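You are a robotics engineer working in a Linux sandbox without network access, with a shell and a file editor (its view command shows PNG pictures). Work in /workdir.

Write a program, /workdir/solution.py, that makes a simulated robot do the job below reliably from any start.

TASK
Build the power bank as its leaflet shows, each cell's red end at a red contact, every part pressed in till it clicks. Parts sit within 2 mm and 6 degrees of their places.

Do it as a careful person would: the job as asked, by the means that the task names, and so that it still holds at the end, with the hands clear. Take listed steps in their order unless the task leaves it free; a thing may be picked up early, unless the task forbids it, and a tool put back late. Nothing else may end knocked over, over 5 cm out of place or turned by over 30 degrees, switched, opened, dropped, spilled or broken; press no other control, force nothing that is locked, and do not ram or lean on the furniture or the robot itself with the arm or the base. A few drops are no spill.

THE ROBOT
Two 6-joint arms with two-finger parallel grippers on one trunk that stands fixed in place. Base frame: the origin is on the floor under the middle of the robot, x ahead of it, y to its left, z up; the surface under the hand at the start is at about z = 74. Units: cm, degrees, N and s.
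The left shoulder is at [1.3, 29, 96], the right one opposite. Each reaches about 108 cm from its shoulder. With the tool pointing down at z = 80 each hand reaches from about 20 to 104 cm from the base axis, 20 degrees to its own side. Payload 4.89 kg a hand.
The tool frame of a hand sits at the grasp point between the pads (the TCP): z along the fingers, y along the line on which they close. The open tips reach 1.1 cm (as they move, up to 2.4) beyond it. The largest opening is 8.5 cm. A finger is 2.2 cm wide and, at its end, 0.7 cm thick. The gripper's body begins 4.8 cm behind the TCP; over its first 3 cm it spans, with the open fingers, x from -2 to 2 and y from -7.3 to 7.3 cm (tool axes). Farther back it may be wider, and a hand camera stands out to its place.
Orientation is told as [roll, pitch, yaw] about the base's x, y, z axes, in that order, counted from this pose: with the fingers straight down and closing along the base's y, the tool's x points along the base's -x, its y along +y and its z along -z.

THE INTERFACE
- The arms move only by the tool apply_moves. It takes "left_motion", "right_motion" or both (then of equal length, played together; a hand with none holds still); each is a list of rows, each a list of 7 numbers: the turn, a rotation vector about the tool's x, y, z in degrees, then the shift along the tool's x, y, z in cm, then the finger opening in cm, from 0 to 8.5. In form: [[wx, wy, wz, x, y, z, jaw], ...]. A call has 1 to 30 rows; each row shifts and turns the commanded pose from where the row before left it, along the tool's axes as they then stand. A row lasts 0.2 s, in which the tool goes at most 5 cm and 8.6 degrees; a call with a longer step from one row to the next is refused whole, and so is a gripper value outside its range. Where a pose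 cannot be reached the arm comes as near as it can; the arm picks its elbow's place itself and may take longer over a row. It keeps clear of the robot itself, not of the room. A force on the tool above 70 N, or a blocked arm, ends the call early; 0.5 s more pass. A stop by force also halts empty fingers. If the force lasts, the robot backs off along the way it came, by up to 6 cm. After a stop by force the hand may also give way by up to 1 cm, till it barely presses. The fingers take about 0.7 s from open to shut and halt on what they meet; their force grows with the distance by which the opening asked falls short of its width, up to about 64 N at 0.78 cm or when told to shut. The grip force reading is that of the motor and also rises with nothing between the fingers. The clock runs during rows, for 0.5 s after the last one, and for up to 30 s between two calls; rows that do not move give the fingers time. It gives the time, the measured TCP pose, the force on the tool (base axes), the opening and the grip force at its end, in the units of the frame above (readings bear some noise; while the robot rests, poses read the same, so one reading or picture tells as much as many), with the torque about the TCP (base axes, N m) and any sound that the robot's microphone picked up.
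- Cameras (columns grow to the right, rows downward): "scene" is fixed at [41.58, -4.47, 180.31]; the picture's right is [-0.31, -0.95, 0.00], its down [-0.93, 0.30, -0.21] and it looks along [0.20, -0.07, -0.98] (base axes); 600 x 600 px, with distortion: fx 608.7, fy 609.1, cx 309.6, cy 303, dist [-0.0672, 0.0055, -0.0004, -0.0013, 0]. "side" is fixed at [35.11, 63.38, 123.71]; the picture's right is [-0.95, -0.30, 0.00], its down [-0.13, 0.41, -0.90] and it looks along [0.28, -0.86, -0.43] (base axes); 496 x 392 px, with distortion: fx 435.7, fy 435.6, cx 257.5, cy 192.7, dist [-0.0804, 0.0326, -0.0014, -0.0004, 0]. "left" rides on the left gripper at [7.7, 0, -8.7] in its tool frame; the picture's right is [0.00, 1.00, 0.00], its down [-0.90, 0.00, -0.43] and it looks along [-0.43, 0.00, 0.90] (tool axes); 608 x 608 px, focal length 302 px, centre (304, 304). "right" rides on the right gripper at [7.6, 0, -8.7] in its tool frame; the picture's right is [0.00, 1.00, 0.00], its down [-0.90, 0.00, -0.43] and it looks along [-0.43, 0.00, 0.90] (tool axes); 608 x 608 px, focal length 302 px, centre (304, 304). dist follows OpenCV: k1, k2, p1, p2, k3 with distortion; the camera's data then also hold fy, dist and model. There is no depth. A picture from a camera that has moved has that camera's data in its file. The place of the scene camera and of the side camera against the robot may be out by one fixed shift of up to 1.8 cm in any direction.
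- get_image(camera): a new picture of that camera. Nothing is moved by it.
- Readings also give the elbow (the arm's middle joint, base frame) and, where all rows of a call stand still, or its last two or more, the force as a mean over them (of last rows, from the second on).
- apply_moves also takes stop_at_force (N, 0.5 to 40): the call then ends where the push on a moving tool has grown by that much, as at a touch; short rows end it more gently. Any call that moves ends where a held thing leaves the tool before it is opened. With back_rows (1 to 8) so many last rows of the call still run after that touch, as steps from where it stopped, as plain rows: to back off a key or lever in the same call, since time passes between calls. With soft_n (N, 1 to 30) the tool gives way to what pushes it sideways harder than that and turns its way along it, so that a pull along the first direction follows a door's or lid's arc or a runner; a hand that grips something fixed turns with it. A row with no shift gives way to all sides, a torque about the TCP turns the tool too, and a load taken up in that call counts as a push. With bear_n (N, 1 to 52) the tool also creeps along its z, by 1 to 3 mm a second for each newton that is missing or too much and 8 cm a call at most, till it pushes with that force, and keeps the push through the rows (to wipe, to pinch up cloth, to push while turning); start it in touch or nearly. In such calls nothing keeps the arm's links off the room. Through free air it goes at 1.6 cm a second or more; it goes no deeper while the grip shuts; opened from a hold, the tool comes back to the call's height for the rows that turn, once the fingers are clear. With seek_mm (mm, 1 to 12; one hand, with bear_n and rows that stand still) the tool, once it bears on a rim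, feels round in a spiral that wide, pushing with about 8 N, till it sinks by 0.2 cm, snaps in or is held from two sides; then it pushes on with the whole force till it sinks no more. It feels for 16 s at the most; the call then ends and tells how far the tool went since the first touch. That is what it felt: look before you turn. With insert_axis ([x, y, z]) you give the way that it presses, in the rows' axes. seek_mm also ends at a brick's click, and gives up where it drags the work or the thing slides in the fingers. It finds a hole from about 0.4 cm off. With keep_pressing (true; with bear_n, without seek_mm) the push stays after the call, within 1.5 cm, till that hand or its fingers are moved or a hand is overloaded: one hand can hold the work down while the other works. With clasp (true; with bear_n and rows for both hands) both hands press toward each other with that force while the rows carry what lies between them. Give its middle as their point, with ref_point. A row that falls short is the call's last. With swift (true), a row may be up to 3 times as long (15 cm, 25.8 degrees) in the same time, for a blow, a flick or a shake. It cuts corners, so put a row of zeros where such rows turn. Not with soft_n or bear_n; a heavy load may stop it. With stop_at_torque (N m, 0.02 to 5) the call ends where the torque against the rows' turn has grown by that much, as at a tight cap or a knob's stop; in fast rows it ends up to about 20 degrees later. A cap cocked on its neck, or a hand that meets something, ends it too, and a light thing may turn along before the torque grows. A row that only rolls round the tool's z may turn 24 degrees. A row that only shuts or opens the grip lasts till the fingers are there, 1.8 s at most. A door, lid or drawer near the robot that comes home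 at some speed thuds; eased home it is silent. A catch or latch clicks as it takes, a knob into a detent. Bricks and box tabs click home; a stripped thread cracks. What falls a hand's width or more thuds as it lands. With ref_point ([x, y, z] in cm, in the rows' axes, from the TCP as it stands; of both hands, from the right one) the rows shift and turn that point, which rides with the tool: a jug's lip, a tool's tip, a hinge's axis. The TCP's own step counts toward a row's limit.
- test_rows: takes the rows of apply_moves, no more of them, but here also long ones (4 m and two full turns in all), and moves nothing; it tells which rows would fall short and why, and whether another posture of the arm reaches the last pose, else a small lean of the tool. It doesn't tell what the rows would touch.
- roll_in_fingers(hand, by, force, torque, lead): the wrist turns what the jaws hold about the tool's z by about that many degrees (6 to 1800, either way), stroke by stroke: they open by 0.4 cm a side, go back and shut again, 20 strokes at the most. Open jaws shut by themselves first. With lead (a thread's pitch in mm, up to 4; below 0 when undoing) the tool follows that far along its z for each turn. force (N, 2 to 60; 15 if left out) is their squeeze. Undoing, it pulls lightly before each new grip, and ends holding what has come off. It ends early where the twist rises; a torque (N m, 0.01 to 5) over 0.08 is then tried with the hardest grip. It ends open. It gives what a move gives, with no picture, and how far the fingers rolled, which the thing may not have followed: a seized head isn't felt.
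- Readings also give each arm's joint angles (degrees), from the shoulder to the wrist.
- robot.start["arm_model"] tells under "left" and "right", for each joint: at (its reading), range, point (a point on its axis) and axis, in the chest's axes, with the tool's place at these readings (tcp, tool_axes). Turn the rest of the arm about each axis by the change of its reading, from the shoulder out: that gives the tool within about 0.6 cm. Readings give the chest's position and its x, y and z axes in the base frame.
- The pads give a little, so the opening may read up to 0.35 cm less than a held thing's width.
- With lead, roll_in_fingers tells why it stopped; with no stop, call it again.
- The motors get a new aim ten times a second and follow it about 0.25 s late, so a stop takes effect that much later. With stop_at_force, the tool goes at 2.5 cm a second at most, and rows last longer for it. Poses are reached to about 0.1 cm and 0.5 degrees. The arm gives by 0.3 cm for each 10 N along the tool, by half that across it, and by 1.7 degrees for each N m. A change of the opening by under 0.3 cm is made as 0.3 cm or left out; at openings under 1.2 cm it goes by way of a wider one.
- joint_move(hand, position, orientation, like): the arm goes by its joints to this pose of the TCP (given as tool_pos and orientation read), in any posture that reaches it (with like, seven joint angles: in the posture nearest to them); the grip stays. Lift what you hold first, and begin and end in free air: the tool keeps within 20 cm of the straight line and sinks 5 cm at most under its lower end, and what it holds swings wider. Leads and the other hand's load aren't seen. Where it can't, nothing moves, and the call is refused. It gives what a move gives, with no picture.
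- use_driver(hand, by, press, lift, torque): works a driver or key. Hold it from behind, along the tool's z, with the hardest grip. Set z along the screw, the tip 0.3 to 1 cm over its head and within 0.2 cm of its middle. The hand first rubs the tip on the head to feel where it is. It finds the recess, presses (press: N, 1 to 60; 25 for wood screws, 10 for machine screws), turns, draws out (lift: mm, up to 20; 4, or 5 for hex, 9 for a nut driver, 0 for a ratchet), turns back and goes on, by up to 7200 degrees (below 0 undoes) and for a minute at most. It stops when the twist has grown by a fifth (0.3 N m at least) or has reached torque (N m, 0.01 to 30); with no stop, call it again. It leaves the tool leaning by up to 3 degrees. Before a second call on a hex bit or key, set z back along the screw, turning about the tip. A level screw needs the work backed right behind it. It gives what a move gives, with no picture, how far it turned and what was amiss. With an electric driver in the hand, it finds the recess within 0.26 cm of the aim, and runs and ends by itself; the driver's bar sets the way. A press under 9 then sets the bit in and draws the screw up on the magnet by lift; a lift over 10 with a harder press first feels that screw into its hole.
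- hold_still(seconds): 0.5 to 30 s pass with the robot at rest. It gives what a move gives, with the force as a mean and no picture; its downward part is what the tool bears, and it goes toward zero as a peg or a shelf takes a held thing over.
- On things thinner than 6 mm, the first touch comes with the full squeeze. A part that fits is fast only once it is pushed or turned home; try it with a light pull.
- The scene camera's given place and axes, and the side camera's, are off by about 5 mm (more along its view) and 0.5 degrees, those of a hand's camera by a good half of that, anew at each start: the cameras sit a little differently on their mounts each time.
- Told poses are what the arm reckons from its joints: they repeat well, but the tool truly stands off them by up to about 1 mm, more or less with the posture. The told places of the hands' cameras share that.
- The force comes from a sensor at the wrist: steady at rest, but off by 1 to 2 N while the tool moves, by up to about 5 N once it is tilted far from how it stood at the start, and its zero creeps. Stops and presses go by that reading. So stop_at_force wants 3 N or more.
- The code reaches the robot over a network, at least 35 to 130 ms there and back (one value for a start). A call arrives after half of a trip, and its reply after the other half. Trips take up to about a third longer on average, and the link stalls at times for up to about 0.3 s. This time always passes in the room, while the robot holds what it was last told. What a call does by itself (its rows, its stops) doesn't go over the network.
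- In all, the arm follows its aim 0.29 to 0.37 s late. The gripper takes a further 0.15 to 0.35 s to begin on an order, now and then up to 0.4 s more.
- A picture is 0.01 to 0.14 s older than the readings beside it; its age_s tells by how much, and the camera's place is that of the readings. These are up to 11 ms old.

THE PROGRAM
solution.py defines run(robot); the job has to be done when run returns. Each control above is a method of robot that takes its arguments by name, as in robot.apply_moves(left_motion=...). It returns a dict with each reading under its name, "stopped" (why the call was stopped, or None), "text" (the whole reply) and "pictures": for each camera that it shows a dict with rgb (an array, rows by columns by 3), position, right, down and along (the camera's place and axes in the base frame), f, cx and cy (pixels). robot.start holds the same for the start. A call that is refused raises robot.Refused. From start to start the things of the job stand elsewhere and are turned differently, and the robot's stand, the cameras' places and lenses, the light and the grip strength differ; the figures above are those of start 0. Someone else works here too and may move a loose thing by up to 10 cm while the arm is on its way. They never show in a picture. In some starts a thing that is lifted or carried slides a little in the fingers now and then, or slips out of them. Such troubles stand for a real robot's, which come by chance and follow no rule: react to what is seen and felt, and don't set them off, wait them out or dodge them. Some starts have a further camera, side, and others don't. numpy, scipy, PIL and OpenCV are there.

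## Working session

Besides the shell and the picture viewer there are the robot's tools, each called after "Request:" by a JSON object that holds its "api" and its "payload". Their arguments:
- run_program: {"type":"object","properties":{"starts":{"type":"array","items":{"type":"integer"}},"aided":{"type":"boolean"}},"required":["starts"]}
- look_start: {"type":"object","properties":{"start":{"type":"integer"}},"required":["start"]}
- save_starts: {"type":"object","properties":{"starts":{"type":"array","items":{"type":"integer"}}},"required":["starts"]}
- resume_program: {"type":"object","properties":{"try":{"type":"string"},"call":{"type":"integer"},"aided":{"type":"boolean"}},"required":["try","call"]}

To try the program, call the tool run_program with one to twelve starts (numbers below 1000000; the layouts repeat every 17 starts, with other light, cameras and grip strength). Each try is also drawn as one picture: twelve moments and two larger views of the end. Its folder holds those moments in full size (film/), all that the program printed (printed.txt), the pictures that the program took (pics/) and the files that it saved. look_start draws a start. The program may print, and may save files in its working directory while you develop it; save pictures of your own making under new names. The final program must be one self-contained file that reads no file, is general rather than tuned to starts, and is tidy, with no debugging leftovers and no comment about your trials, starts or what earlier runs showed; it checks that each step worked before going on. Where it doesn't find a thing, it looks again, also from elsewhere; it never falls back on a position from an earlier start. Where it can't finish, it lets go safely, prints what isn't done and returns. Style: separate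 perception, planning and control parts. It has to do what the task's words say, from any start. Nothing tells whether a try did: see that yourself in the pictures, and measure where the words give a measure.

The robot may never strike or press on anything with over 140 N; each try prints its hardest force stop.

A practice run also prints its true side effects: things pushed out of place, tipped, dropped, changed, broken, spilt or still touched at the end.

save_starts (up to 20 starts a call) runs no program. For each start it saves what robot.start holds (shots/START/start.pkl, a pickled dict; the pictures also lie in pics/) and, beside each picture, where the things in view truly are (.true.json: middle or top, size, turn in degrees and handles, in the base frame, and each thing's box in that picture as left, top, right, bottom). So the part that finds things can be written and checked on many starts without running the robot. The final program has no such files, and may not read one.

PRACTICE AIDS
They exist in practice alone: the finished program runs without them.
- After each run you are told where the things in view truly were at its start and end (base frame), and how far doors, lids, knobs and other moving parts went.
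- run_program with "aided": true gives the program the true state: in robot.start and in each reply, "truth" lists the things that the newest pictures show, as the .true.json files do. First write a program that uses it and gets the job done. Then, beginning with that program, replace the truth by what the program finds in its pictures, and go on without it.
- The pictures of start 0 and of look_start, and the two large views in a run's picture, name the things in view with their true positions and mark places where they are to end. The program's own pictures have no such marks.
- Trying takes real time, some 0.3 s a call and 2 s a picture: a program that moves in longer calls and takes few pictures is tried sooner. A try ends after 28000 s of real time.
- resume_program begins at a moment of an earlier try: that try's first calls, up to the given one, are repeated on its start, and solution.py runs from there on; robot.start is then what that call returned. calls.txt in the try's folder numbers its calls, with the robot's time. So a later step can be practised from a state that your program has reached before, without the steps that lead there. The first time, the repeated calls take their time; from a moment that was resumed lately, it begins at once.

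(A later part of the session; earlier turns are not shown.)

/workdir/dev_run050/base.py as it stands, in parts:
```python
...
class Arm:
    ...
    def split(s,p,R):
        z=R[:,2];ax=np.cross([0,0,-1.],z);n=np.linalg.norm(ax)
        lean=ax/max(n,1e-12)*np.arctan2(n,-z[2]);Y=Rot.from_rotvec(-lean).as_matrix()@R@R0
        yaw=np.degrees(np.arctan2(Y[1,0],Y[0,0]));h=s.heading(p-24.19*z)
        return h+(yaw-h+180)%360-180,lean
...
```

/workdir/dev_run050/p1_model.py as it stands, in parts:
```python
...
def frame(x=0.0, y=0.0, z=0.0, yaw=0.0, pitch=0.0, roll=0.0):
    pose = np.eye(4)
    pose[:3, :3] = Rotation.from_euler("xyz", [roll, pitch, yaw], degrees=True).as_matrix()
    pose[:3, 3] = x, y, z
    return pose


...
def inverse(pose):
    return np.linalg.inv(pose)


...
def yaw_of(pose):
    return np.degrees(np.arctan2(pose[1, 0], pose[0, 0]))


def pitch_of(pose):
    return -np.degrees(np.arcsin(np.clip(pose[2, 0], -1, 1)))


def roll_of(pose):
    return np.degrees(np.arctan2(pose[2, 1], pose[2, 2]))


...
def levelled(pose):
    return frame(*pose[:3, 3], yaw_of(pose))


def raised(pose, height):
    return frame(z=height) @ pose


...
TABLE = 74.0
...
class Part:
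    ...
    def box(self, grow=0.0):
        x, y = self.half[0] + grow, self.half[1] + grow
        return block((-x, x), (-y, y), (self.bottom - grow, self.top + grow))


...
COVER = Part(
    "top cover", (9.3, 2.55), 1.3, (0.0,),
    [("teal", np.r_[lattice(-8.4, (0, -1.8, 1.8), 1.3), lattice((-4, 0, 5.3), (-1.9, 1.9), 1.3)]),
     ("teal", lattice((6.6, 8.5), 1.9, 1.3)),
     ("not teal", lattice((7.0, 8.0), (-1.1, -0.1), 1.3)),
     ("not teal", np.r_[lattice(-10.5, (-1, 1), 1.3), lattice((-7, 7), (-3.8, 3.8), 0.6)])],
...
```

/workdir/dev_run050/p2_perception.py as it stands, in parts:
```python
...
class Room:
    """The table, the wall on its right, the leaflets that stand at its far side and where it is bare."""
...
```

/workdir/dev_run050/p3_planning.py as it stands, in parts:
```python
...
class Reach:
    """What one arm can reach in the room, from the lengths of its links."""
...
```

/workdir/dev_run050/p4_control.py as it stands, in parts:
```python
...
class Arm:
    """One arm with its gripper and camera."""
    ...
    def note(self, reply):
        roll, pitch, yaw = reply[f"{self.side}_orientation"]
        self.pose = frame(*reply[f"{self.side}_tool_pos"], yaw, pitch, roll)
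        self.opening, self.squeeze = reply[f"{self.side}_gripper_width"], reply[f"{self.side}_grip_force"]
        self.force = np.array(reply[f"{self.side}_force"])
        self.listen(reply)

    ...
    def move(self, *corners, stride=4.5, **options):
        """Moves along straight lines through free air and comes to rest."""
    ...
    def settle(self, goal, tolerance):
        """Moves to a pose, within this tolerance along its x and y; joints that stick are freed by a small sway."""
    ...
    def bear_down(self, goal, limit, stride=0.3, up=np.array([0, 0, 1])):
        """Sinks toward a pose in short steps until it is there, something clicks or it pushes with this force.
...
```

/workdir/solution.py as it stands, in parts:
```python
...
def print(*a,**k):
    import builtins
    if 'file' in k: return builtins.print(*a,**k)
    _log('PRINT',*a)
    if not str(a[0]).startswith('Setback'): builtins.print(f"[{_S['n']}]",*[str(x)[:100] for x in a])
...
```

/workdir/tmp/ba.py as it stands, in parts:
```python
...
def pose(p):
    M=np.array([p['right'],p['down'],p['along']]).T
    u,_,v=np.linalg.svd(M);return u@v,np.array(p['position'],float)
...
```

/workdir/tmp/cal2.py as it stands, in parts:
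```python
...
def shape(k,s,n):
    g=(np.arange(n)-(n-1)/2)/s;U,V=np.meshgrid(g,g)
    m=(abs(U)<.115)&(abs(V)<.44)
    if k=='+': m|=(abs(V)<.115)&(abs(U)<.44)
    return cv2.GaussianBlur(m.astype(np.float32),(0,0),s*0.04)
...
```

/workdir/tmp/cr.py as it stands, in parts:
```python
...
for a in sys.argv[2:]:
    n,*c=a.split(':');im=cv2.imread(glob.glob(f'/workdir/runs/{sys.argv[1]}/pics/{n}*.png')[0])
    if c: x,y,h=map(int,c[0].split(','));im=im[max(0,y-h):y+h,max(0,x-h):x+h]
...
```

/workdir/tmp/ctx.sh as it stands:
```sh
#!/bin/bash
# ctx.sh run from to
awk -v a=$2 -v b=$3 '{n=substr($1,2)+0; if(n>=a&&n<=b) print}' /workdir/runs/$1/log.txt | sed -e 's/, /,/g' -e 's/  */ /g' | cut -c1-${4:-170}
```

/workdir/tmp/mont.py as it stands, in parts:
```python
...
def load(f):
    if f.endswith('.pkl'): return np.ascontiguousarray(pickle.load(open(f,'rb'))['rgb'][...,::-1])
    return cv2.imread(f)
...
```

Request:
{"api": "run_program", "payload": {"starts": [202,207], "aided": true}}

```text
start 202: the program ran to its end; ended at 898 s after 635 calls; force stops 0; side effects: none; picture: runs/051_start202/film.png
truly, at the start (base frame, cm): white bottom shell middle [59.2, -22.4, 74.7], turned -21.0 degrees; grey middle shell middle [49.8, -46.7, 75.2], turned -84.0 degrees; torch module middle [74.5, -17.3, 75.7], turned -98.0 degrees; green control board middle [77.3, -22.7, 75.8], turned -84.0 degrees; charge display middle [80.1, -17.3, 75.7], turned -80.0 degrees; red blade fuse middle [80.1, -27.7, 75.4], turned -90.0 degrees; red blade fuse middle [74.5, -27.7, 75.4], turned -90.0 degrees; teal top cover middle [63.7, -54.6, 74.6], turned -78.0 degrees; smoked window pane middle [80.1, -34.3, 75.4], turned -97.0 degrees; orange power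 button middle [82.8, -10.8, 74.6], turned -76.0 degrees; green lithium cell middle [59.3, 2.0, 75.4], turned 0.0 degrees; green lithium cell middle [66.7, 1.7, 75.4], turned 90.0 degrees; green lithium cell middle [70.9, 1.7, 75.4], turned -90.0 degrees; green lithium cell middle [83.2, 3.8, 74.9], turned 148.0 degrees; green lithium cell middle [62.5, -7.7, 75.4], turned 90.0 degrees; green lithium cell middle [66.7, -7.7, 75.4], turned -90.0 degrees
truly, at the end (base frame, cm): white bottom shell middle [45.0, -4.0, 74.7], turned -90.0 degrees; grey middle shell middle [45.0, -4.0, 76.4], turned -90.0 degrees; torch module middle [45.0, -11.3, 74.7], turned -90.0 degrees; green control board middle [45.0, -11.4, 76.9], turned -90.0 degrees; charge display middle [44.4, -11.4, 77.6], turned -90.0 degrees; teal top cover middle [45.0, -4.0, 78.0], turned -90.0 degrees; smoked window pane middle [44.4, -11.4, 78.6], turned -90.0 degrees; orange power button middle [46.5, -11.4, 78.6], turned -48.0 degrees; green lithium cell middle [43.9, -5.4, 75.2], turned -90.0 degrees; green lithium cell middle [43.9, -5.4, 77.3], turned -90.0 degrees; green lithium cell middle [46.1, 1.7, 75.2], turned -90.0 degrees; green lithium cell middle [46.1, 1.7, 77.3], turned -91.0 degrees; green lithium cell middle [43.9, 1.7, 75.2], turned -90.0 degrees; green lithium cell middle [46.1, -5.4, 75.2], turned -91.0 degrees; green lithium cell middle [46.1, -5.4, 77.3], turned -91.0 degrees; green lithium cell middle [43.9, 1.7, 77.3], turned -90.0 degrees
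[635] The power bank is built; every part clicked in.

start 207: the program ran to its end; ended at 814 s after 613 calls; force stops 0; side effects: none; picture: runs/051_start207/film.png
truly, at the start (base frame, cm): white bottom shell middle [54.3, -17.2, 74.7], turned 55.0 degrees; grey middle shell middle [49.2, -39.1, 75.2], turned 46.0 degrees; torch module middle [69.5, -7.3, 75.7], turned -98.0 degrees; green control board middle [72.3, -12.7, 75.8], turned -84.0 degrees; charge display middle [75.1, -7.3, 75.7], turned -80.0 degrees; red blade fuse middle [75.1, -17.7, 75.4], turned -90.0 degrees; red blade fuse middle [69.5, -17.7, 75.4], turned -90.0 degrees; teal top cover middle [76.2, -40.3, 74.6], turned -95.0 degrees; smoked window pane middle [75.1, -24.3, 75.4], turned -97.0 degrees; orange power button middle [48.6, -3.8, 74.6], turned -50.0 degrees; green lithium cell middle [40.2, 0.6, 74.9], turned -88.0 degrees; green lithium cell middle [62.1, 19.9, 74.9], turned -139.0 degrees; green lithium cell middle [65.9, 11.7, 75.4], turned -90.0 degrees; green lithium cell middle [82.7, 15.3, 74.9], turned 2.0 degrees; green lithium cell middle [57.5, 2.3, 75.4], turned 90.0 degrees; green lithium cell middle [61.7, 2.3, 75.4], turned -90.0 degrees
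truly, at the end (base frame, cm): white bottom shell middle [56.7, -16.8, 74.7], turned -92.0 degrees; grey middle shell middle [56.7, -16.8, 76.4], turned -92.0 degrees; torch module middle [56.5, -24.1, 74.7], turned -92.0 degrees; green control board middle [56.5, -24.2, 76.9], turned -91.0 degrees; charge display middle [55.9, -24.2, 77.6], turned -92.0 degrees; teal top cover middle [56.7, -16.8, 78.0], turned -92.0 degrees; smoked window pane middle [55.9, -24.2, 78.6], turned -92.0 degrees; orange power button middle [58.0, -24.3, 78.6], turned -176.0 degrees; green lithium cell middle [55.5, -18.1, 77.3], turned -92.0 degrees; green lithium cell middle [55.7, -11.0, 77.3], turned -91.0 degrees; green lithium cell middle [57.7, -18.2, 77.2], turned -92.0 degrees; green lithium cell middle [57.9, -11.1, 77.3], turned -92.0 degrees; green lithium cell middle [55.5, -18.1, 75.2], turned -92.0 degrees; green lithium cell middle [57.7, -18.2, 75.1], turned -92.0 degrees; green lithium cell middle [57.9, -11.1, 75.2], turned -92.0 degrees; green lithium cell middle [55.7, -11.0, 75.1], turned -91.0 degrees
[613] The power bank is built; every part clicked in.
```

```bash
cd /workdir; cp dev_run050/solution_final.py solution.py; cd tmp; cat > pl.py <<'EOF'
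import sys,glob,json,numpy as np
d=f'/workdir/runs/{sys.argv[1]}';lo=int(sys.argv[2]);hi=int(sys.argv[3])
ps=sorted([p for p in glob.glob(d+'/pics/*.png') if 'left' in p or 'right' in p],key=lambda p:int(p.split('/')[-1].split('_')[0]))
calls=[l.split() for l in open(d+'/calls.txt')]
gi=[c[0] for c in calls if c[-1]=='get_image']
print(len(ps),len(gi))
for p in ps:
    n=int(p.split('/')[-1].split('_')[0])
    if lo<=n<=hi:
        j=json.load(open(p[:-3]+'json'));print(p.split('/')[-1],np.round(j['position'],2))
EOF
python3 pl.py 050_start207 0 9999 | tail -60; echo; python3 pl.py 050_start202 0 9999 | tail -50
```

```text
405_left.png [ 72.3  -11.61  90.47]
407_left.png [71.56 -5.08 88.82]
412_left.png [ 55.97 -16.12  89.82]
419_left.png [ 55.98 -16.25  90.63]
434_left.png [ 56.03 -23.16  90.41]
437_right.png [ 69.51 -17.73  90.42]
439_right.png [ 69.61 -10.6   88.78]
445_right.png [ 55.1  -14.69  90.8 ]
448_right.png [ 55.08 -14.7   89.7 ]
464_right.png [ 55.12 -21.13  90.5 ]
466_right.png [ 74.97 -17.21  90.48]
469_right.png [ 75.09 -10.64  88.73]
474_right.png [ 57.   -14.77  90.94]
477_right.png [ 57.02 -14.75  89.71]
490_right.png [ 56.98 -21.06  90.52]
492_right.png [75.12 -6.85 90.42]
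495_right.png [73.72  0.3  88.84]
500_right.png [ 55.44 -16.18  90.2 ]
511_right.png [ 55.35 -16.07  91.46]
519_right.png [ 55.4  -23.13  90.45]
522_right.png [ 76.87 -32.68  94.98]
524_right.png [ 76.91 -32.65  87.61]
529_right.png [63.49 -8.46 89.86]
531_right.png [48.7  -8.54 89.83]
551_right.png [56.12 -8.52 91.4 ]
565_right.png [56.15 -8.55 92.17]
581_right.png [ 56.14 -12.92  92.2 ]
596_right.png [56.22 -2.5  92.25]
618_right.png [56.04  0.38 99.69]
620_right.png [ 69.46 -16.26  99.71]
622_right.png [ 42.72 -16.25  99.66]
625_right.png [56.5  -2.47 97.83]
627_right.png [ 67.32 -16.03  97.8 ]
629_right.png [ 45.64 -15.99  97.81]
635_right.png [64.01 -8.21 89.89]
637_right.png [48.9  -8.25 89.9 ]
652_right.png [56.42 -8.08 91.2 ]
667_right.png [56.45 -8.35 92.12]
682_right.png [ 56.63 -12.74  92.11]
698_right.png [56.65 -2.22 92.12]
719_right.png [56.39  0.66 99.67]
721_right.png [ 69.82 -15.91  99.69]
723_right.png [ 43.2  -16.02  99.67]
726_right.png [56.92 -2.33 97.81]
728_right.png [ 67.83 -15.88  97.8 ]
730_right.png [ 46.18 -15.97  97.86]
736_right.png [49.45 -8.27 89.75]
738_right.png [64.46 -8.17 89.7 ]
758_right.png [56.95 -8.   91.18]
767_right.png [ 57.   -11.21  95.87]
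769_right.png [ 75.4  -23.44  90.79]
771_right.png [ 76.07 -16.7   88.21]
776_right.png [ 56.43 -15.72  90.01]
784_right.png [ 56.4  -15.77  92.15]
796_right.png [ 56.4  -22.76  90.84]
798_right.png [48.43 -2.85 90.73]
800_right.png [49.5   3.89 88.23]
805_right.png [ 58.53 -15.82  90.68]
813_right.png [ 58.47 -15.92  92.49]
824_right.png [ 58.45 -22.82  91.51]

433_right.png [43.92  2.16 90.45]
436_right.png [83.73  3.45 89.  ]
438_right.png [90.01 -0.37 88.44]
445_right.png [51.53  0.56 90.25]
456_right.png [46.26  9.32 91.57]
458_right.png [51.65  0.4  92.13]
468_right.png [46.2   2.26 90.44]
470_right.png [ 77.33 -22.01  89.  ]
472_right.png [ 76.58 -15.13  88.8 ]
477_right.png [45.05 -4.07 89.91]
490_right.png [45.09 -4.1  90.7 ]
502_right.png [ 45.09 -11.07  90.45]
504_right.png [ 74.44 -27.79  89.04]
506_right.png [ 74.52 -20.78  88.78]
511_right.png [44.28 -2.57 90.86]
514_right.png [44.3  -2.63 89.65]
536_right.png [44.23 -9.03 90.42]
538_right.png [ 80.33 -27.81  89.12]
540_right.png [ 80.16 -20.69  88.81]
546_right.png [45.98 -2.61 90.87]
549_right.png [46.   -2.57 89.6 ]
570_right.png [46.1  -8.9  90.48]
572_right.png [ 79.91 -16.06  89.02]
574_right.png [78.86 -9.75 88.77]
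580_right.png [44.56 -3.9  90.15]
587_right.png [44.46 -4.04 91.38]
596_right.png [ 44.59 -10.94  90.39]
598_right.png [ 61.8  -46.3   94.99]
600_right.png [ 62.13 -47.12  87.56]
606_right.png [52.68  3.59 89.67]
608_right.png [37.7   3.5  89.68]
627_right.png [52.81  3.69 89.74]
629_right.png [37.79  3.67 89.72]
649_right.png [37.88  3.64 89.73]
651_right.png [52.99  3.77 89.77]
672_right.png [53.13  3.88 89.78]
675_right.png [38.12  3.77 89.68]
689_right.png [45.68  3.64 91.5 ]
698_right.png [45.71  0.82 95.81]
700_right.png [ 80.58 -34.12  88.97]
702_right.png [ 81.29 -26.78  88.16]
707_right.png [45.22 -3.66 89.88]
719_right.png [45.16 -3.71 92.06]
728_right.png [45.29 -3.74 92.02]
742_right.png [ 45.41 -10.6   90.84]
744_right.png [82.37 -9.55 89.01]
746_right.png [83.96 -3.24 88.29]
752_right.png [47.52 -3.36 90.73]
759_right.png [47.42 -3.43 92.41]
770_right.png [ 47.72 -10.5   91.49]
```

```bash
cd /workdir/tmp; cat > ms.py <<'EOF'
"""ms.py RUN n,n,n [x0,y0,x1,y1] [size] [cols]"""
import sys,glob,cv2,numpy as np
d=f'/workdir/runs/{sys.argv[1]}/pics/';box=list(map(int,sys.argv[3].split(','))) if len(sys.argv)>3 else [0,0,608,608]
S=int(sys.argv[4]) if len(sys.argv)>4 else 608;C=int(sys.argv[5]) if len(sys.argv)>5 else 3
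t=[]
for n in sys.argv[2].split(','):
    p=[x for x in glob.glob(d+f'{int(n):03d}_*.png') if 'left' in x or 'right' in x][0]
    im=cv2.imread(p)[box[1]:box[3],box[0]:box[2]];im=cv2.resize(im,(S,S*im.shape[0]//im.shape[1]),interpolation=cv2.INTER_CUBIC);cv2.putText(im,n,(4,20),0,0.7,(0,255,255),2);t.append(im)
while len(t)%C: t.append(t[0]*0)
cv2.imwrite('a.png',np.vstack([np.hstack(t[i:i+C]) for i in range(0,len(t),C)]))
EOF
python3 ms.py 050_start207 529,531,551,625,627,629
```

```text
(no output)
```

View /workdir/tmp/a.png

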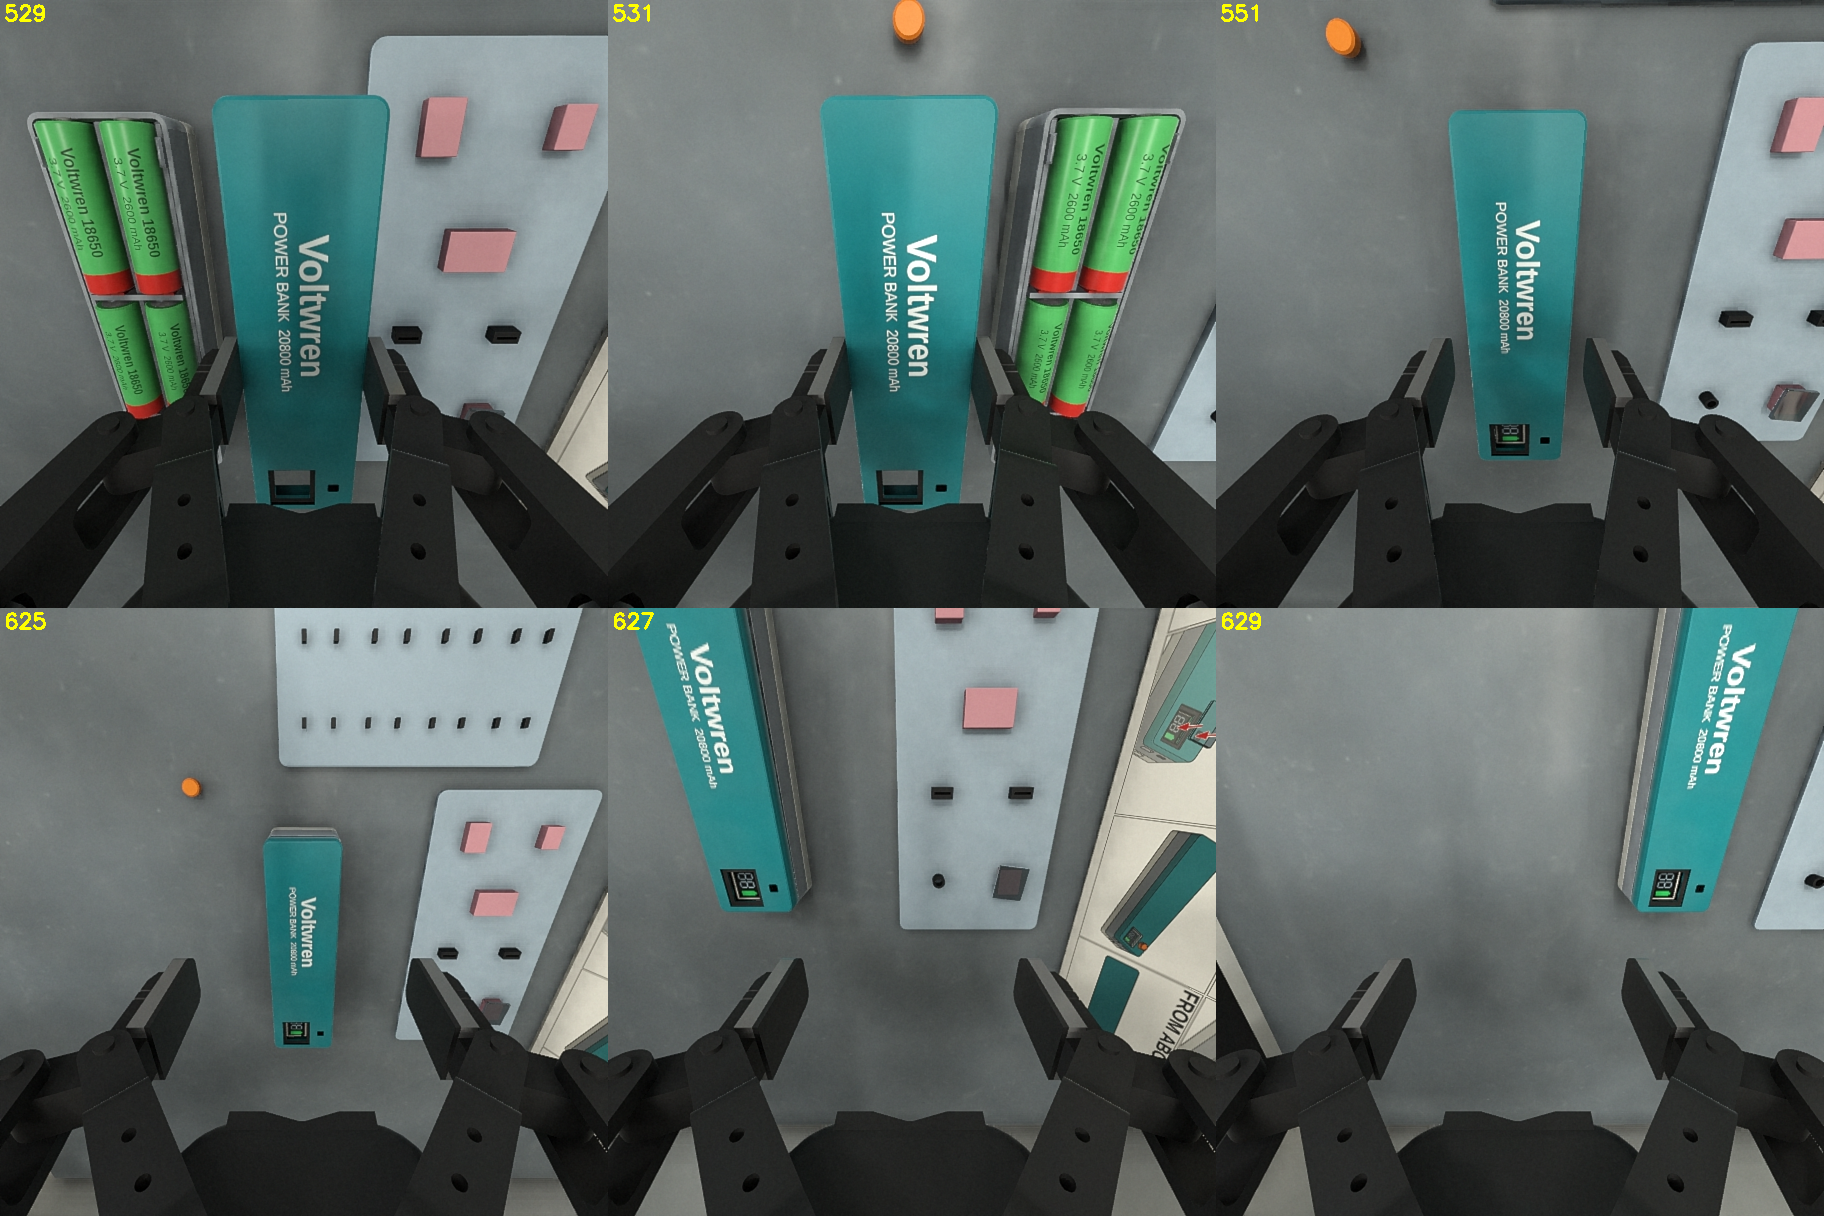

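```bash
cd /workdir; for s in 207 202; do n=$(grep -n "===== 14" runs/051_start$s/log.txt | sed 's/.*\[\([0-9]*\)\].*/\1/'); bash tmp/ctx.sh 051_start$s $n $((n+42)) 200; echo; done
```

```text
[516] fit grey middle shell [516] (56.62,-16.75,75.19) y-91.9 p0.0 r-0.0 [0.7] err [ 0.02 0.05 -0.02] 0.1 tilt 0 
[516] fit grey middle shell [516] (56.62,-16.75,75.19) y-91.9 p0.0 r-0.0 [0.7] err [ 0.02 0.05 -0.02] 0.1 tilt 0 
[516] fit display [516] (55.78,-24.19,77.14) y-92.2 p0.0 r-0.0 [0.93] err [ 0.08 0.01 -0.01] -0.2 tilt 0 
[516] ===== 14 top cover t=688.5
[517] r 7 [76.15,-40.26,86.43] [0.0,-0.3,-95.0] tip 10.83 F [-0.4,-0.5,-0.3] w 6.88 0.0 
[518] sight top cover 518 0.83 (76.24,-40.30,73.99) y-95. | 0.04 (81.59,-39.17,74.00) y43.5 | 0.04 (80.93,-32.44,74.00) y38.
[519] r 4 [76.24,-40.33,78.94] [0.1,-0.3,-95.0] tip 3.34 F [-1.0,-0.3,0.4] w 6.88 0.0 
[520] fit top cover [518,520] (76.20,-40.29,73.96) y-95.0 p-0.1 r-1.5 [0.83 0.83] err [0.01 0.01 0.01] 0.0 tilt 0 
[520] SEIZE top cover (76.20,-40.29,76.43) y-95.0 p-0.0 r0.0 w5.10 grazes False doubt False
[521] r 3 [76.12,-40.34,76.43] [0.1,-0.3,-95.0] tip 0.83 F [-0.6,-0.2,0.4] w 6.88 0.2 
[522] r 3 [76.12,-40.34,76.44] [0.1,0.2,-95.0] tip 0.41 F [-0.2,-0.1,0.4] w 5.08 16.5 
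[523] r 3 [76.19,-40.35,77.92] [0.0,0.2,-95.0] tip 1.89 F [0.1,0.1,-1.1] w 5.08 16.5 
[524] r 15 [64.18,-17.02,81.15] [0.0,0.1,-92.2] tip 5.12 F [-0.3,-0.3,-0.4] w 5.08 16.3 
[525] fit top cover [525] (64.19,-16.94,78.66) y-92.2 p-0.0 r-0.0 [0.8] err [-0.01 -0.04 -0.09] -0.2 tilt 0 inhand (-0.07,0.00,-2.49) y-0.0 p-0.1 r-0.0
[526] r 9 [49.11,-16.5,81.14] [-0.2,0.1,-91.7] tip 5.11 F [0.3,-0.1,-0.8] w 5.08 16.5 
[527] fit top cover [527] (49.11,-16.46,78.63) y-91.7 p0.1 r-0.2 [0.81] err [ 0.01 -0.06 -0.12] 0.3 tilt 0 inhand (-0.04,0.01,-2.51) y-0.0 p0.0 r0.0
[527] fit grey middle shell [525,527] (56.62,-16.77,75.23) y-91.9 p-0.0 r0.1 [0.83 0.85] err [0.02 0.03 0.02] 0.1 tilt 0 
[527] fit grey middle shell [525,527] (56.62,-16.77,75.23) y-91.9 p-0.0 r0.1 [0.83 0.85] err [0.02 0.03 0.02] 0.1 tilt 0 
[528] r 4 [56.66,-16.82,81.17] [-0.3,0.1,-91.7] tip 5.14 F [-1.0,0.1,-0.7] w 5.08 16.4 
[529] r 2 [56.64,-16.83,80.45] [-0.2,0.1,-91.7] tip 4.42 F [-0.2,0.1,-0.1] w 5.08 16.5 
[530] r 3 [56.63,-16.83,80.41] [-0.2,0.1,-91.7] tip 4.38 F [-0.1,-0.1,-0.3] w 5.08 15.8 
[531] r 1 [56.61,-16.84,80.3] [-0.2,0.1,-91.7] tip 4.27 F [-0.4,-0.1,-0.2] w 5.08 16.3 
[532] r 1 [56.62,-16.83,80.3] [-0.2,0.1,-91.7] tip 4.27 F [-0.2,0.0,-0.2] w 5.08 16.0 
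[533] r 1 [56.63,-16.83,80.17] [-0.2,0.1,-91.7] tip 4.14 F [-0.2,-0.2,-0.3] w 5.08 15.8 
[534] r 1 [56.63,-16.83,80.05] [-0.2,0.1,-91.7] tip 4.02 F [-0.4,-0.2,-0.4] w 5.08 16.4 
[535] r 1 [56.63,-16.81,79.95] [-0.2,0.2,-91.7] tip 3.92 F [-0.4,0.3,-0.2] w 5.08 15.6 
[536] r 1 [56.62,-16.8,79.87] [-0.2,0.1,-91.7] tip 3.84 F [-0.7,-0.7,0.6] w 5.08 16.0 
[537] r 1 [56.62,-16.8,79.84] [-0.1,0.2,-91.7] tip 3.81 F [-0.5,-0.5,2.1] w 5.08 16.1 
[538] r 3 [56.61,-16.82,79.73] [-0.1,0.2,-91.7] tip 3.80 F [-0.2,-0.6,0.0] w 5.52 0.2 
[539] r 4 [56.57,-16.82,82.74] [-0.1,0.2,-91.7] tip 6.81 F [-0.4,-0.2,-0.6] w 5.52 0.0 
[540] fit top cover [540] (56.65,-16.75,77.43) y-91.8 p0.1 r0.1 [0.85] err [ 0.04 -0.05 -0.02] 0.2 tilt 0 
[541] r 2 [56.65,-16.77,83.47] [0.0,-0.2,-91.9] tip 7.14 F [-0.4,-0.3,-0.5] w 0.0 45.5 
[542] r 3 [56.65,-16.77,83.46] [0.0,-0.2,-91.9] tip 7.13 F [-0.3,-0.2,-1.0] w 0.0 45.8 
[543] r 2 [56.66,-16.75,81.27] [0.0,-0.2,-91.9] tip 4.94 F [-0.3,0.3,0.4] w 0.0 45.5 
[544] r 1 [56.68,-16.75,81.1] [0.1,-0.1,-91.9] tip 4.77 F [-0.7,0.0,3.3] w 0.0 47.2 
[545] r 1 [56.7,-16.74,81.07] [0.1,-0.1,-92.0] tip 4.74 F [-2.7,-0.8,9.1] w 0.0 46.5 
[546] r 1 [56.65,-16.74,80.95] [0.2,-0.2,-92.0] tip 4.62 F [-1.9,-1.2,12.3] w 0.0 47.0 snap 
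[547] r 4 [56.64,-16.75,83.42] [0.0,-0.2,-91.9] tip 7.09 F [-0.3,-0.4,-1.0] w 0.0 45.6 
[548] r 3 [56.49,-19.78,87.2] [0.1,0.0,-91.9] tip 10.91 F [-0.1,0.7,-0.8] w 3.0 0.1 
[549] fit top cover [549] (56.62,-16.75,77.25) y-91.8 p0.0 r0.0 [0.85] err [ 0.02 -0.05 -0.1 ] 0.2 tilt 0 
[549] fit top cover [549] (56.62,-16.75,77.25) y-91.8 p0.0 r0.0 [0.85] err [ 0.02 -0.05 -0.1 ] 0.2 tilt 0 
[549] fit top cover [549] (56.62,-16.75,77.25) y-91.8 p0.0 r0.0 [0.85] err [ 0.02 -0.05 -0.1 ] 0.2 tilt 0 
[549] ===== 15 window pane t=729.7
[550] r 7 [74.59,-31.12,82.18] [0.2,0.3,-95.9] tip 5.92 F [-0.7,-0.5,-0.1] w 3.48 0.1 
[551] sight window pane 551 0.74 (75.09,-24.32,75.30) y82.8 | 0.22 (79.88,-20.56,75.30) y178.
[552] r 4 [75.12,-24.32,79.57] [0.1,0.1,-97.4] tip 3.31 F [-0.6,0.3,-0.2] w 3.48 0.1 
[553] fit window pane [551,553] (75.11,-24.32,75.33) y-97.2 p0.7 r-0.0 [0.7 0.74] err [ 0.01 -0.02 0.08] -0.2 tilt 0 
[553] SEIZE window pane (75.11,-24.32,77.59) y-97.2 p-0.0 r0.0 w2.30 grazes False doubt False
[554] r 3 [75.12,-24.37,77.67] [0.1,0.1,-97.4] tip 1.41 F [-0.3,-0.7,0.5] w 3.48 0.0 
[555] r 3 [75.12,-24.37,77.67] [0.1,0.2,-97.4] tip 1.34 F [-0.6,-0.6,2.7] w 2.28 16.2 
[556] r 3 [75.1,-24.35,79.09] [0.0,0.1,-97.4] tip 2.76 F [-0.5,-0.2,-1.0] w 2.28 16.9 
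[557] r 10 [55.74,-24.3,81.35] [0.2,0.2,-91.9] tip 5.02 F [0.0,-0.6,-0.3] w 2.28 16.1 
[558] fit top cover [558] (56.64,-16.74,77.24) y-91.9 p0.0 r0.0 [0.86] err [ 0.04 -0.04 -0.11] 0.1 tilt 0 
[558] fit top cover [558] (56.64,-16.74,77.24) y-91.9 p0.0 r0.0 [0.86] err [ 0.04 -0.04 -0.11] 0.1 tilt 0 

[548] fit grey middle shell [548] (45.06,-4.07,75.19) y-90.0 p0.0 r0.0 [0.67] err [ 0.05 -0.07 -0.02] -0.0 tilt 0 
[548] fit grey middle shell [548] (45.06,-4.07,75.19) y-90.0 p0.0 r0.0 [0.67] err [ 0.05 -0.07 -0.02] -0.0 tilt 0 
[548] fit display [548] (44.45,-11.55,77.13) y-90.4 p0.0 r0.0 [0.93] err [ 0.05 -0.05 -0.02] -0.4 tilt 0 
[548] ===== 14 top cover t=783.8
[549] r 10 [63.48,-53.78,86.44] [0.0,0.0,-78.1] tip 10.84 F [-0.1,-0.6,-0.4] w 6.88 0.0 
[550] sight top cover 550 0.83 (63.79,-54.65,73.99) y-77
[551] r 4 [63.86,-54.64,78.93] [0.0,0.0,-77.6] tip 3.33 F [0.1,-0.4,-0.3] w 6.88 0.1 
[552] fit top cover [550,552] (63.76,-54.67,73.95) y-77.7 p-0.2 r-0.5 [0.83 0.81] err [ 0.06 -0.06 0. ] 0.3 tilt 0 
[552] SEIZE top cover (63.76,-54.67,76.43) y-77.7 p-0.0 r0.0 w5.10 grazes False doubt False
[553] r 3 [63.77,-54.69,76.43] [0.0,0.0,-77.6] tip 0.83 F [-0.2,-0.4,-0.2] w 6.88 0.0 
[554] r 3 [63.77,-54.69,76.43] [0.0,-0.1,-77.6] tip 0.41 F [-0.3,-0.7,0.5] w 5.11 18.1 
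[555] r 3 [63.76,-54.68,77.97] [0.0,-0.1,-77.6] tip 1.95 F [-0.1,-0.6,-1.1] w 5.11 18.1 
[556] r 24 [52.63,-4.05,80.99] [-0.4,0.0,-90.0] tip 4.97 F [-0.6,-0.3,-0.2] w 5.11 18.2 
[557] fit top cover [557] (52.63,-4.01,78.52) y-90.3 p0.2 r-0.4 [0.8] err [ 0.13 -0.12 -0.04] -0.3 tilt 0 inhand (-0.04,0.01,-2.47) y-0.3 p0.2 r0.0
[558] r 9 [37.57,-4.04,81.02] [-0.4,0.0,-90.0] tip 5.00 F [0.3,-0.4,-0.7] w 5.11 18.7 
[559] fit top cover [559] (37.58,-4.01,78.51) y-90.3 p0.3 r-0.3 [0.81] err [ 0.09 -0.02 -0.04] -0.3 tilt 0 inhand (-0.03,0.03,-2.51) y-0.3 p0.3 r0.1
[559] fit grey middle shell [557,559] (45.08,-4.07,75.21) y-90.1 p0.0 r0.1 [0.83 0.84] err [ 0.08 -0.07 0. ] -0.1 tilt 0 
[559] fit grey middle shell [557,559] (45.08,-4.07,75.21) y-90.1 p0.0 r0.1 [0.83 0.84] err [ 0.08 -0.07 0. ] -0.1 tilt 0 
[560] r 4 [45.07,-4.08,81.12] [0.0,-0.4,-90.0] tip 5.10 F [-0.4,-0.5,-0.6] w 5.11 18.3 
[561] r 2 [45.08,-4.07,80.39] [0.0,-0.4,-90.0] tip 4.37 F [-0.5,-1.0,-0.4] w 5.11 18.5 
[562] r 1 [45.08,-4.08,80.3] [0.0,-0.4,-90.0] tip 4.28 F [-0.4,-0.6,-0.4] w 5.11 18.6 
[563] r 1 [45.07,-4.08,80.15] [0.0,-0.4,-90.0] tip 4.13 F [-0.3,-0.6,-0.5] w 5.11 18.6 
[564] r 1 [45.06,-4.07,80.04] [0.0,-0.4,-90.0] tip 4.02 F [-0.3,-0.2,-0.4] w 5.11 18.3 
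[565] r 1 [45.04,-4.08,79.95] [0.0,-0.3,-89.9] tip 3.93 F [-0.5,-0.3,-0.1] w 5.11 18.5 
[566] r 1 [45.04,-4.08,79.94] [0.0,-0.3,-89.9] tip 3.92 F [-0.2,-0.4,-0.3] w 5.11 18.3 
[567] r 1 [45.04,-4.08,79.87] [0.0,-0.2,-89.9] tip 3.85 F [-0.1,-0.3,0.8] w 5.11 18.3 
[568] r 1 [45.05,-4.08,79.85] [-0.1,-0.1,-89.9] tip 3.83 F [-0.2,-0.6,2.8] w 5.11 18.9 
[569] r 3 [45.05,-4.04,79.74] [-0.1,-0.1,-89.9] tip 3.83 F [-0.2,-0.7,0.2] w 5.6 0.1 
[570] r 4 [45.05,-4.11,82.65] [-0.1,-0.1,-89.9] tip 6.75 F [-0.2,-0.5,-0.6] w 5.64 0.0 
[571] fit top cover [571] (45.08,-4.01,77.40) y-90.3 p0.2 r0.0 [0.86] err [ 0.08 -0.02 -0.05] -0.3 tilt 0 
[572] r 2 [45.09,-4.0,83.37] [-0.1,-0.1,-90.5] tip 7.04 F [-0.3,-0.8,-0.6] w 0.0 39.4 
[573] r 3 [45.09,-4.0,83.37] [-0.1,-0.1,-90.5] tip 7.04 F [0.1,-0.4,-0.5] w 0.0 39.0 
[574] r 2 [45.1,-4.02,81.29] [-0.1,-0.1,-90.5] tip 4.96 F [-0.1,-0.8,0.2] w 0.0 39.0 
[575] r 1 [45.11,-4.01,81.13] [0.0,-0.1,-90.4] tip 4.80 F [-0.6,-1.0,3.3] w 0.0 38.9 
[576] r 1 [45.13,-4.0,81.11] [0.0,-0.1,-90.4] tip 4.78 F [-1.6,-2.0,9.3] w 0.0 38.6 
[577] r 1 [45.13,-3.99,81.08] [0.2,-0.1,-90.4] tip 4.75 F [-0.4,-3.0,16.3] w 0.0 38.4 
[578] r 1 [45.13,-4.01,80.98] [0.2,-0.1,-90.4] tip 4.65 F [-2.5,-4.5,21.0] w 0.0 39.3 snap 
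[579] r 4 [45.01,-4.04,83.41] [0.0,-0.1,-89.9] tip 7.08 F [-0.6,-0.5,-0.8] w 0.0 38.9 
[580] r 3 [45.07,-7.02,87.18] [0.0,-0.1,-89.9] tip 10.89 F [-0.3,-0.3,-0.4] w 3.0 0.0 
[581] fit top cover [581] (45.10,-4.03,77.24) y-90.2 p0.0 r0.0 [0.85] err [ 0.1 -0.03 -0.11] -0.2 tilt 0 
[581] fit top cover [581] (45.10,-4.03,77.24) y-90.2 p0.0 r0.0 [0.85] err [ 0.1 -0.03 -0.11] -0.2 tilt 0 
[581] fit top cover [581] (45.10,-4.03,77.24) y-90.2 p0.0 r0.0 [0.85] err [ 0.1 -0.03 -0.11] -0.2 tilt 0 
[581] ===== 15 window pane t=827.9
[582] r 13 [79.25,-41.65,80.42] [0.1,-0.2,-97.3] tip 4.16 F [-0.2,-0.8,0.0] w 3.48 0.1 
[583] sight window pane 583 0.66 (80.19,-34.43,75.30) y83.
[584] r 4 [80.19,-34.37,79.53] [0.1,-0.1,-96.8] tip 3.27 F [-0.4,-0.4,0.2] w 3.48 0.0 
[585] fit window pane [583,585] (80.19,-34.43,75.31) y-96.9 p1.4 r0.4 [0.66 0.76] err [ 0.09 -0.13 0.06] 0.1 tilt 0 
[585] SEIZE window pane (80.19,-34.43,77.58) y-96.9 p-0.0 r0.0 w2.30 grazes False doubt False
[586] r 3 [80.21,-34.39,77.6] [0.1,-0.1,-96.8] tip 1.34 F [0.0,-0.6,-0.4] w 3.48 0.0 
[587] r 3 [80.21,-34.4,77.62] [0.2,-0.1,-96.8] tip 1.29 F [-0.1,-0.2,-0.2] w 2.28 17.9 
[588] r 3 [80.18,-34.4,79.06] [0.1,-0.1,-96.8] tip 2.73 F [-0.5,-0.7,-0.8] w 2.28 17.9 
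[589] r 18 [44.42,-11.51,81.32] [-0.1,0.2,-90.2] tip 4.99 F [0.3,-0.7,-0.5] w 2.28 17.5 
[590] fit top cover [590] (45.09,-4.00,77.26) y-90.2 p0.0 r0.0 [0.86] err [ 0.09 0. -0.09] -0.2 tilt 0 
[590] fit top cover [590] (45.09,-4.00,77.26) y-90.2 p0.0 r0.0 [0.86] err [ 0.09 0. -0.09] -0.2 tilt 0 
```

```bash
cd /workdir/tmp; cat > pl.py <<'EOF'
import sys,glob,json,numpy as np
d=f'/workdir/runs/{sys.argv[1]}';lo=int(sys.argv[2]);hi=int(sys.argv[3])
ps=sorted([p for p in glob.glob(d+'/pics/*.png') if ('left' in p or 'right' in p) and '/000_' not in p],key=lambda p:int(p.split('/')[-1].split('_')[0]))
calls=[l.split() for l in open(d+'/calls.txt')]
gi=[c[0] for c in calls if c[-1]=='get_image']
print(len(ps),len(gi))
for p,g in zip(ps,gi):
    n=int(p.split('/')[-1].split('_')[0])
    if lo<=n<=hi:
        j=json.load(open(p[:-3]+'json'));print(p.split('/')[-1],'call',g,np.round(j['position'],2))
EOF
python3 pl.py 050_start202 596 700; python3 pl.py 050_start207 519 770; sed -n 562,600p ../runs/050_start202/calls.txt | awk '{printf "%s:%s ", $1,$2}'; echo; sed -n 495,525p ../runs/050_start207/calls.txt | awk '{printf "%s:%s ", $1,$2}'
```

```text
139 139
596_right.png call 546 [ 44.59 -10.94  90.39]
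598_right.png call 548 [ 61.8  -46.3   94.99]
600_right.png call 550 [ 62.13 -47.12  87.56]
606_right.png call 555 [52.68  3.59 89.67]
608_right.png call 557 [37.7   3.5  89.68]
627_right.png call 576 [52.81  3.69 89.74]
629_right.png call 578 [37.79  3.67 89.72]
649_right.png call 597 [37.88  3.64 89.73]
651_right.png call 599 [52.99  3.77 89.77]
672_right.png call 620 [53.13  3.88 89.78]
675_right.png call 622 [38.12  3.77 89.68]
689_right.png call 636 [45.68  3.64 91.5 ]
698_right.png call 645 [45.71  0.82 95.81]
700_right.png call 647 [ 80.58 -34.12  88.97]
144 144
519_right.png call 473 [ 55.4  -23.13  90.45]
522_right.png call 475 [ 76.87 -32.68  94.98]
524_right.png call 477 [ 76.91 -32.65  87.61]
529_right.png call 482 [63.49 -8.46 89.86]
531_right.png call 484 [48.7  -8.54 89.83]
551_right.png call 503 [56.12 -8.52 91.4 ]
565_right.png call 517 [56.15 -8.55 92.17]
581_right.png call 532 [ 56.14 -12.92  92.2 ]
596_right.png call 547 [56.22 -2.5  92.25]
618_right.png call 568 [56.04  0.38 99.69]
620_right.png call 570 [ 69.46 -16.26  99.71]
622_right.png call 572 [ 42.72 -16.25  99.66]
625_right.png call 574 [56.5  -2.47 97.83]
627_right.png call 576 [ 67.32 -16.03  97.8 ]
629_right.png call 578 [ 45.64 -15.99  97.81]
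635_right.png call 584 [64.01 -8.21 89.89]
637_right.png call 586 [48.9  -8.25 89.9 ]
652_right.png call 600 [56.42 -8.08 91.2 ]
667_right.png call 615 [56.45 -8.35 92.12]
682_right.png call 630 [ 56.63 -12.74  92.11]
698_right.png call 645 [56.65 -2.22 92.12]
719_right.png call 666 [56.39  0.66 99.67]
721_right.png call 668 [ 69.82 -15.91  99.69]
723_right.png call 670 [ 43.2  -16.02  99.67]
726_right.png call 672 [56.92 -2.33 97.81]
728_right.png call 674 [ 67.83 -15.88  97.8 ]
730_right.png call 676 [ 46.18 -15.97  97.86]
736_right.png call 682 [49.45 -8.27 89.75]
738_right.png call 684 [64.46 -8.17 89.7 ]
758_right.png call 703 [56.95 -8.   91.18]
767_right.png call 712 [ 57.   -11.21  95.87]
769_right.png call 714 [ 75.4  -23.44  90.79]
562:798.2 563:799.2 564:800.1 565:802.0 566:803.0 567:804.9 568:805.8 569:807.1 570:808.2 571:809.6 572:810.7 573:811.9 574:813.2 575:815.4 576:815.5 577:818.1 578:818.1 579:820.7 580:821.8 581:822.7 582:823.6 583:824.5 584:826.5 585:827.4 586:829.3 587:830.3 588:832.2 589:833.1 590:834.5 591:835.6 592:836.9 593:838.0 594:839.3 595:840.7 596:842.8 597:842.9 598:845.5 599:845.5 600:848.0 
495:658.3 496:659.2 497:660.1 498:661.1 499:662.2 500:663.2 501:664.7 502:666.3 503:666.3 504:668.2 505:669.6 506:670.7 507:671.7 508:672.6 509:673.6 510:674.5 511:675.5 512:676.4 513:677.3 514:678.3 515:680.0 516:682.0 517:682.0 518:684.0 519:685.3 520:686.5 521:687.4 522:688.3 523:689.3 524:690.2 525:691.2 
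```

```bash
cd /workdir; sed -n 556,566p runs/050_start202/calls.txt | awk '{printf "%s:%s ", $1,$2}'; echo; sed -n 483,503p runs/050_start207/calls.txt | awk '{printf "%s:%s ", $1,$2}'; cat > dev/probe.py <<'EOF'

def run(robot):
    room = Room(TABLE); arm = Arm.__new__(Arm)
    arm.robot, arm.side, arm.room = robot, 'right', room
    arm.load = arm.grip = None; arm.clicked = False; arm.note(robot.start); arm.aim, arm.jaw = arm.pose, COVER.width - COVER.squeeze
    arm.reach = Reach.__new__(Reach); arm.reach.shoulder = np.array([1.3, -29, 96]); arm.reach.inward = 1; arm.reach.room = room
    print('start', robot.start['right_tool_pos'], robot.start['right_orientation'])
    base = levelled(arm.pose); base[2, 3] = 80.45
    for dx, dy, yaw in [(0,0,0),(0,.08,0),(0,-.08,0),(0,.16,0),(0,-.16,0),(.08,0,0),(-.08,0,0),(.16,0,0),(-.16,0,0),(0,0,.6),(0,0,-.6),(0,0,0)]:
        g = base @ frame(dx, dy, 0, yaw)
        arm.settle(g, 0.02)
        f0 = arm.force
        arm.bear_down(raised(g, -0.6), 2, 0.1)
        r = inverse(base) @ arm.pose
        print((dx, dy, yaw), np.round(r[:2, 3], 2), round(yaw_of(r), 1), round(pitch_of(r), 1), round(roll_of(r), 1), 'z', round(arm.pose[2, 3], 2), np.round(arm.force - f0, 1))
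        arm.move(g)
EOF
cat dev/p1_model.py dev/p2_perception.py dev/p3_planning.py dev/p4_control.py dev/probe.py > solution.py
```

```text
556:791.0 557:791.1 558:793.2 559:794.4 560:795.4 561:796.3 562:798.2 563:799.2 564:800.1 565:802.0 566:803.0 
483:642.8 484:642.9 485:645.4 486:646.6 487:647.9 488:649.3 489:650.6 490:652.0 491:653.3 492:654.6 493:656.0 494:657.3 495:658.3 496:659.2 497:660.1 498:661.1 499:662.2 500:663.2 501:664.7 502:666.3 503:666.3 
```

Request:
{"api": "resume_program", "payload": {"try": "050_start202", "call": 559, "aided": true}}

```text
start 202: the program ran to its end; ended at 942 s after 126 calls; force stops 0; side effects: pb cover is still touched; picture: runs/052_start202/film.png
truly, at the start (base frame, cm): white bottom shell middle [59.2, -22.4, 74.7], turned -21.0 degrees; grey middle shell middle [49.8, -46.7, 75.2], turned -84.0 degrees; torch module middle [74.5, -17.3, 75.7], turned -98.0 degrees; green control board middle [77.3, -22.7, 75.8], turned -84.0 degrees; charge display middle [80.1, -17.3, 75.7], turned -80.0 degrees; red blade fuse middle [80.1, -27.7, 75.4], turned -90.0 degrees; red blade fuse middle [74.5, -27.7, 75.4], turned -90.0 degrees; teal top cover middle [63.7, -54.6, 74.6], turned -78.0 degrees; smoked window pane middle [80.1, -34.3, 75.4], turned -97.0 degrees; orange power button middle [82.8, -10.8, 74.6], turned -76.0 degrees; green lithium cell middle [59.3, 2.0, 75.4], turned 0.0 degrees; green lithium cell middle [66.7, 1.7, 75.4], turned 90.0 degrees; green lithium cell middle [70.9, 1.7, 75.4], turned -90.0 degrees; green lithium cell middle [83.2, 3.8, 74.9], turned 148.0 degrees; green lithium cell middle [62.5, -7.7, 75.4], turned 90.0 degrees; green lithium cell middle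 [66.7, -7.7, 75.4], turned -90.0 degrees
truly, at the end (base frame, cm): white bottom shell middle [45.3, -4.1, 74.7], turned -89.0 degrees; grey middle shell middle [45.3, -4.1, 76.4], turned -89.0 degrees; torch module middle [45.3, -11.4, 74.7], turned -90.0 degrees; green control board middle [45.3, -11.5, 76.9], turned -89.0 degrees; charge display middle [44.7, -11.5, 77.6], turned -89.0 degrees; red blade fuse middle [46.2, -9.6, 77.2], turned -90.0 degrees; red blade fuse middle [44.4, -9.6, 77.2], turned -90.0 degrees; teal top cover middle [45.3, -4.0, 78.3], turned -90.0 degrees; smoked window pane middle [80.1, -34.3, 75.4], turned -97.0 degrees; orange power button middle [82.8, -10.8, 74.6], turned -76.0 degrees; green lithium cell middle [44.2, -5.5, 75.2], turned -89.0 degrees; green lithium cell middle [44.2, -5.5, 77.3], turned -90.0 degrees; green lithium cell middle [46.3, 1.6, 75.2], turned -90.0 degrees; green lithium cell middle [46.3, 1.6, 77.2], turned -89.0 degrees; green lithium cell middle [44.1, 1.6, 75.2], turned -90.0 degrees; green lithium cell middle [46.4, -5.4, 75.2], turned -89.0 degrees
start [45.33, -4.02, 80.28] [0.2, 0.0, -89.7]
(0, 0, 0) [ 0.04 -0.  ] 0.4 -0.1 0.1 z 80.17 [0.  0.3 2.9]
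(0, 0.08, 0) [-0.02  0.05] 0.1 -0.1 0.1 z 80.17 [ 0.1 -0.5  3.3]
(0, -0.08, 0) [ 0.03 -0.07] 0.2 -0.0 0.1 z 80.24 [0.8 0.1 2.3]
(0, 0.16, 0) [0.02 0.2 ] -0.0 -0.0 0.0 z 80.32 [ 0.5 -0.2  2.8]
(0, -0.16, 0) [-0.01 -0.09] -0.0 -0.0 0.1 z 80.18 [-0.8 -0.7  2.9]
(0.08, 0, 0) [ 0.06 -0.  ] 0.0 0.4 0.1 z 80.28 [-0.3 -0.6  2.7]
(-0.08, 0, 0) [-0.1   0.03] 0.1 0.4 0.1 z 80.26 [ 0.1 -0.7  2.6]
(0.16, 0, 0) [0.12 0.01] 0.0 0.4 0.1 z 80.23 [-0.2 -0.6  2.4]
(-0.16, 0, 0) [-0.16  0.  ] -0.0 -0.3 0.1 z 80.3 [-0.1  0.3  2.6]
(0, 0, 0.6) [0.01 0.02] 0.7 -0.1 0.0 z 80.24 [-0.3 -0.3  2.7]
(0, 0, -0.6) [ 0.02 -0.  ] 0.0 -0.1 0.1 z 80.16 [ 0.2 -1.   4.4]
(0, 0, 0) [ 0.04 -0.01] 0.4 -0.1 0.1 z 80.16 [-0.6 -0.8  3.3]
```

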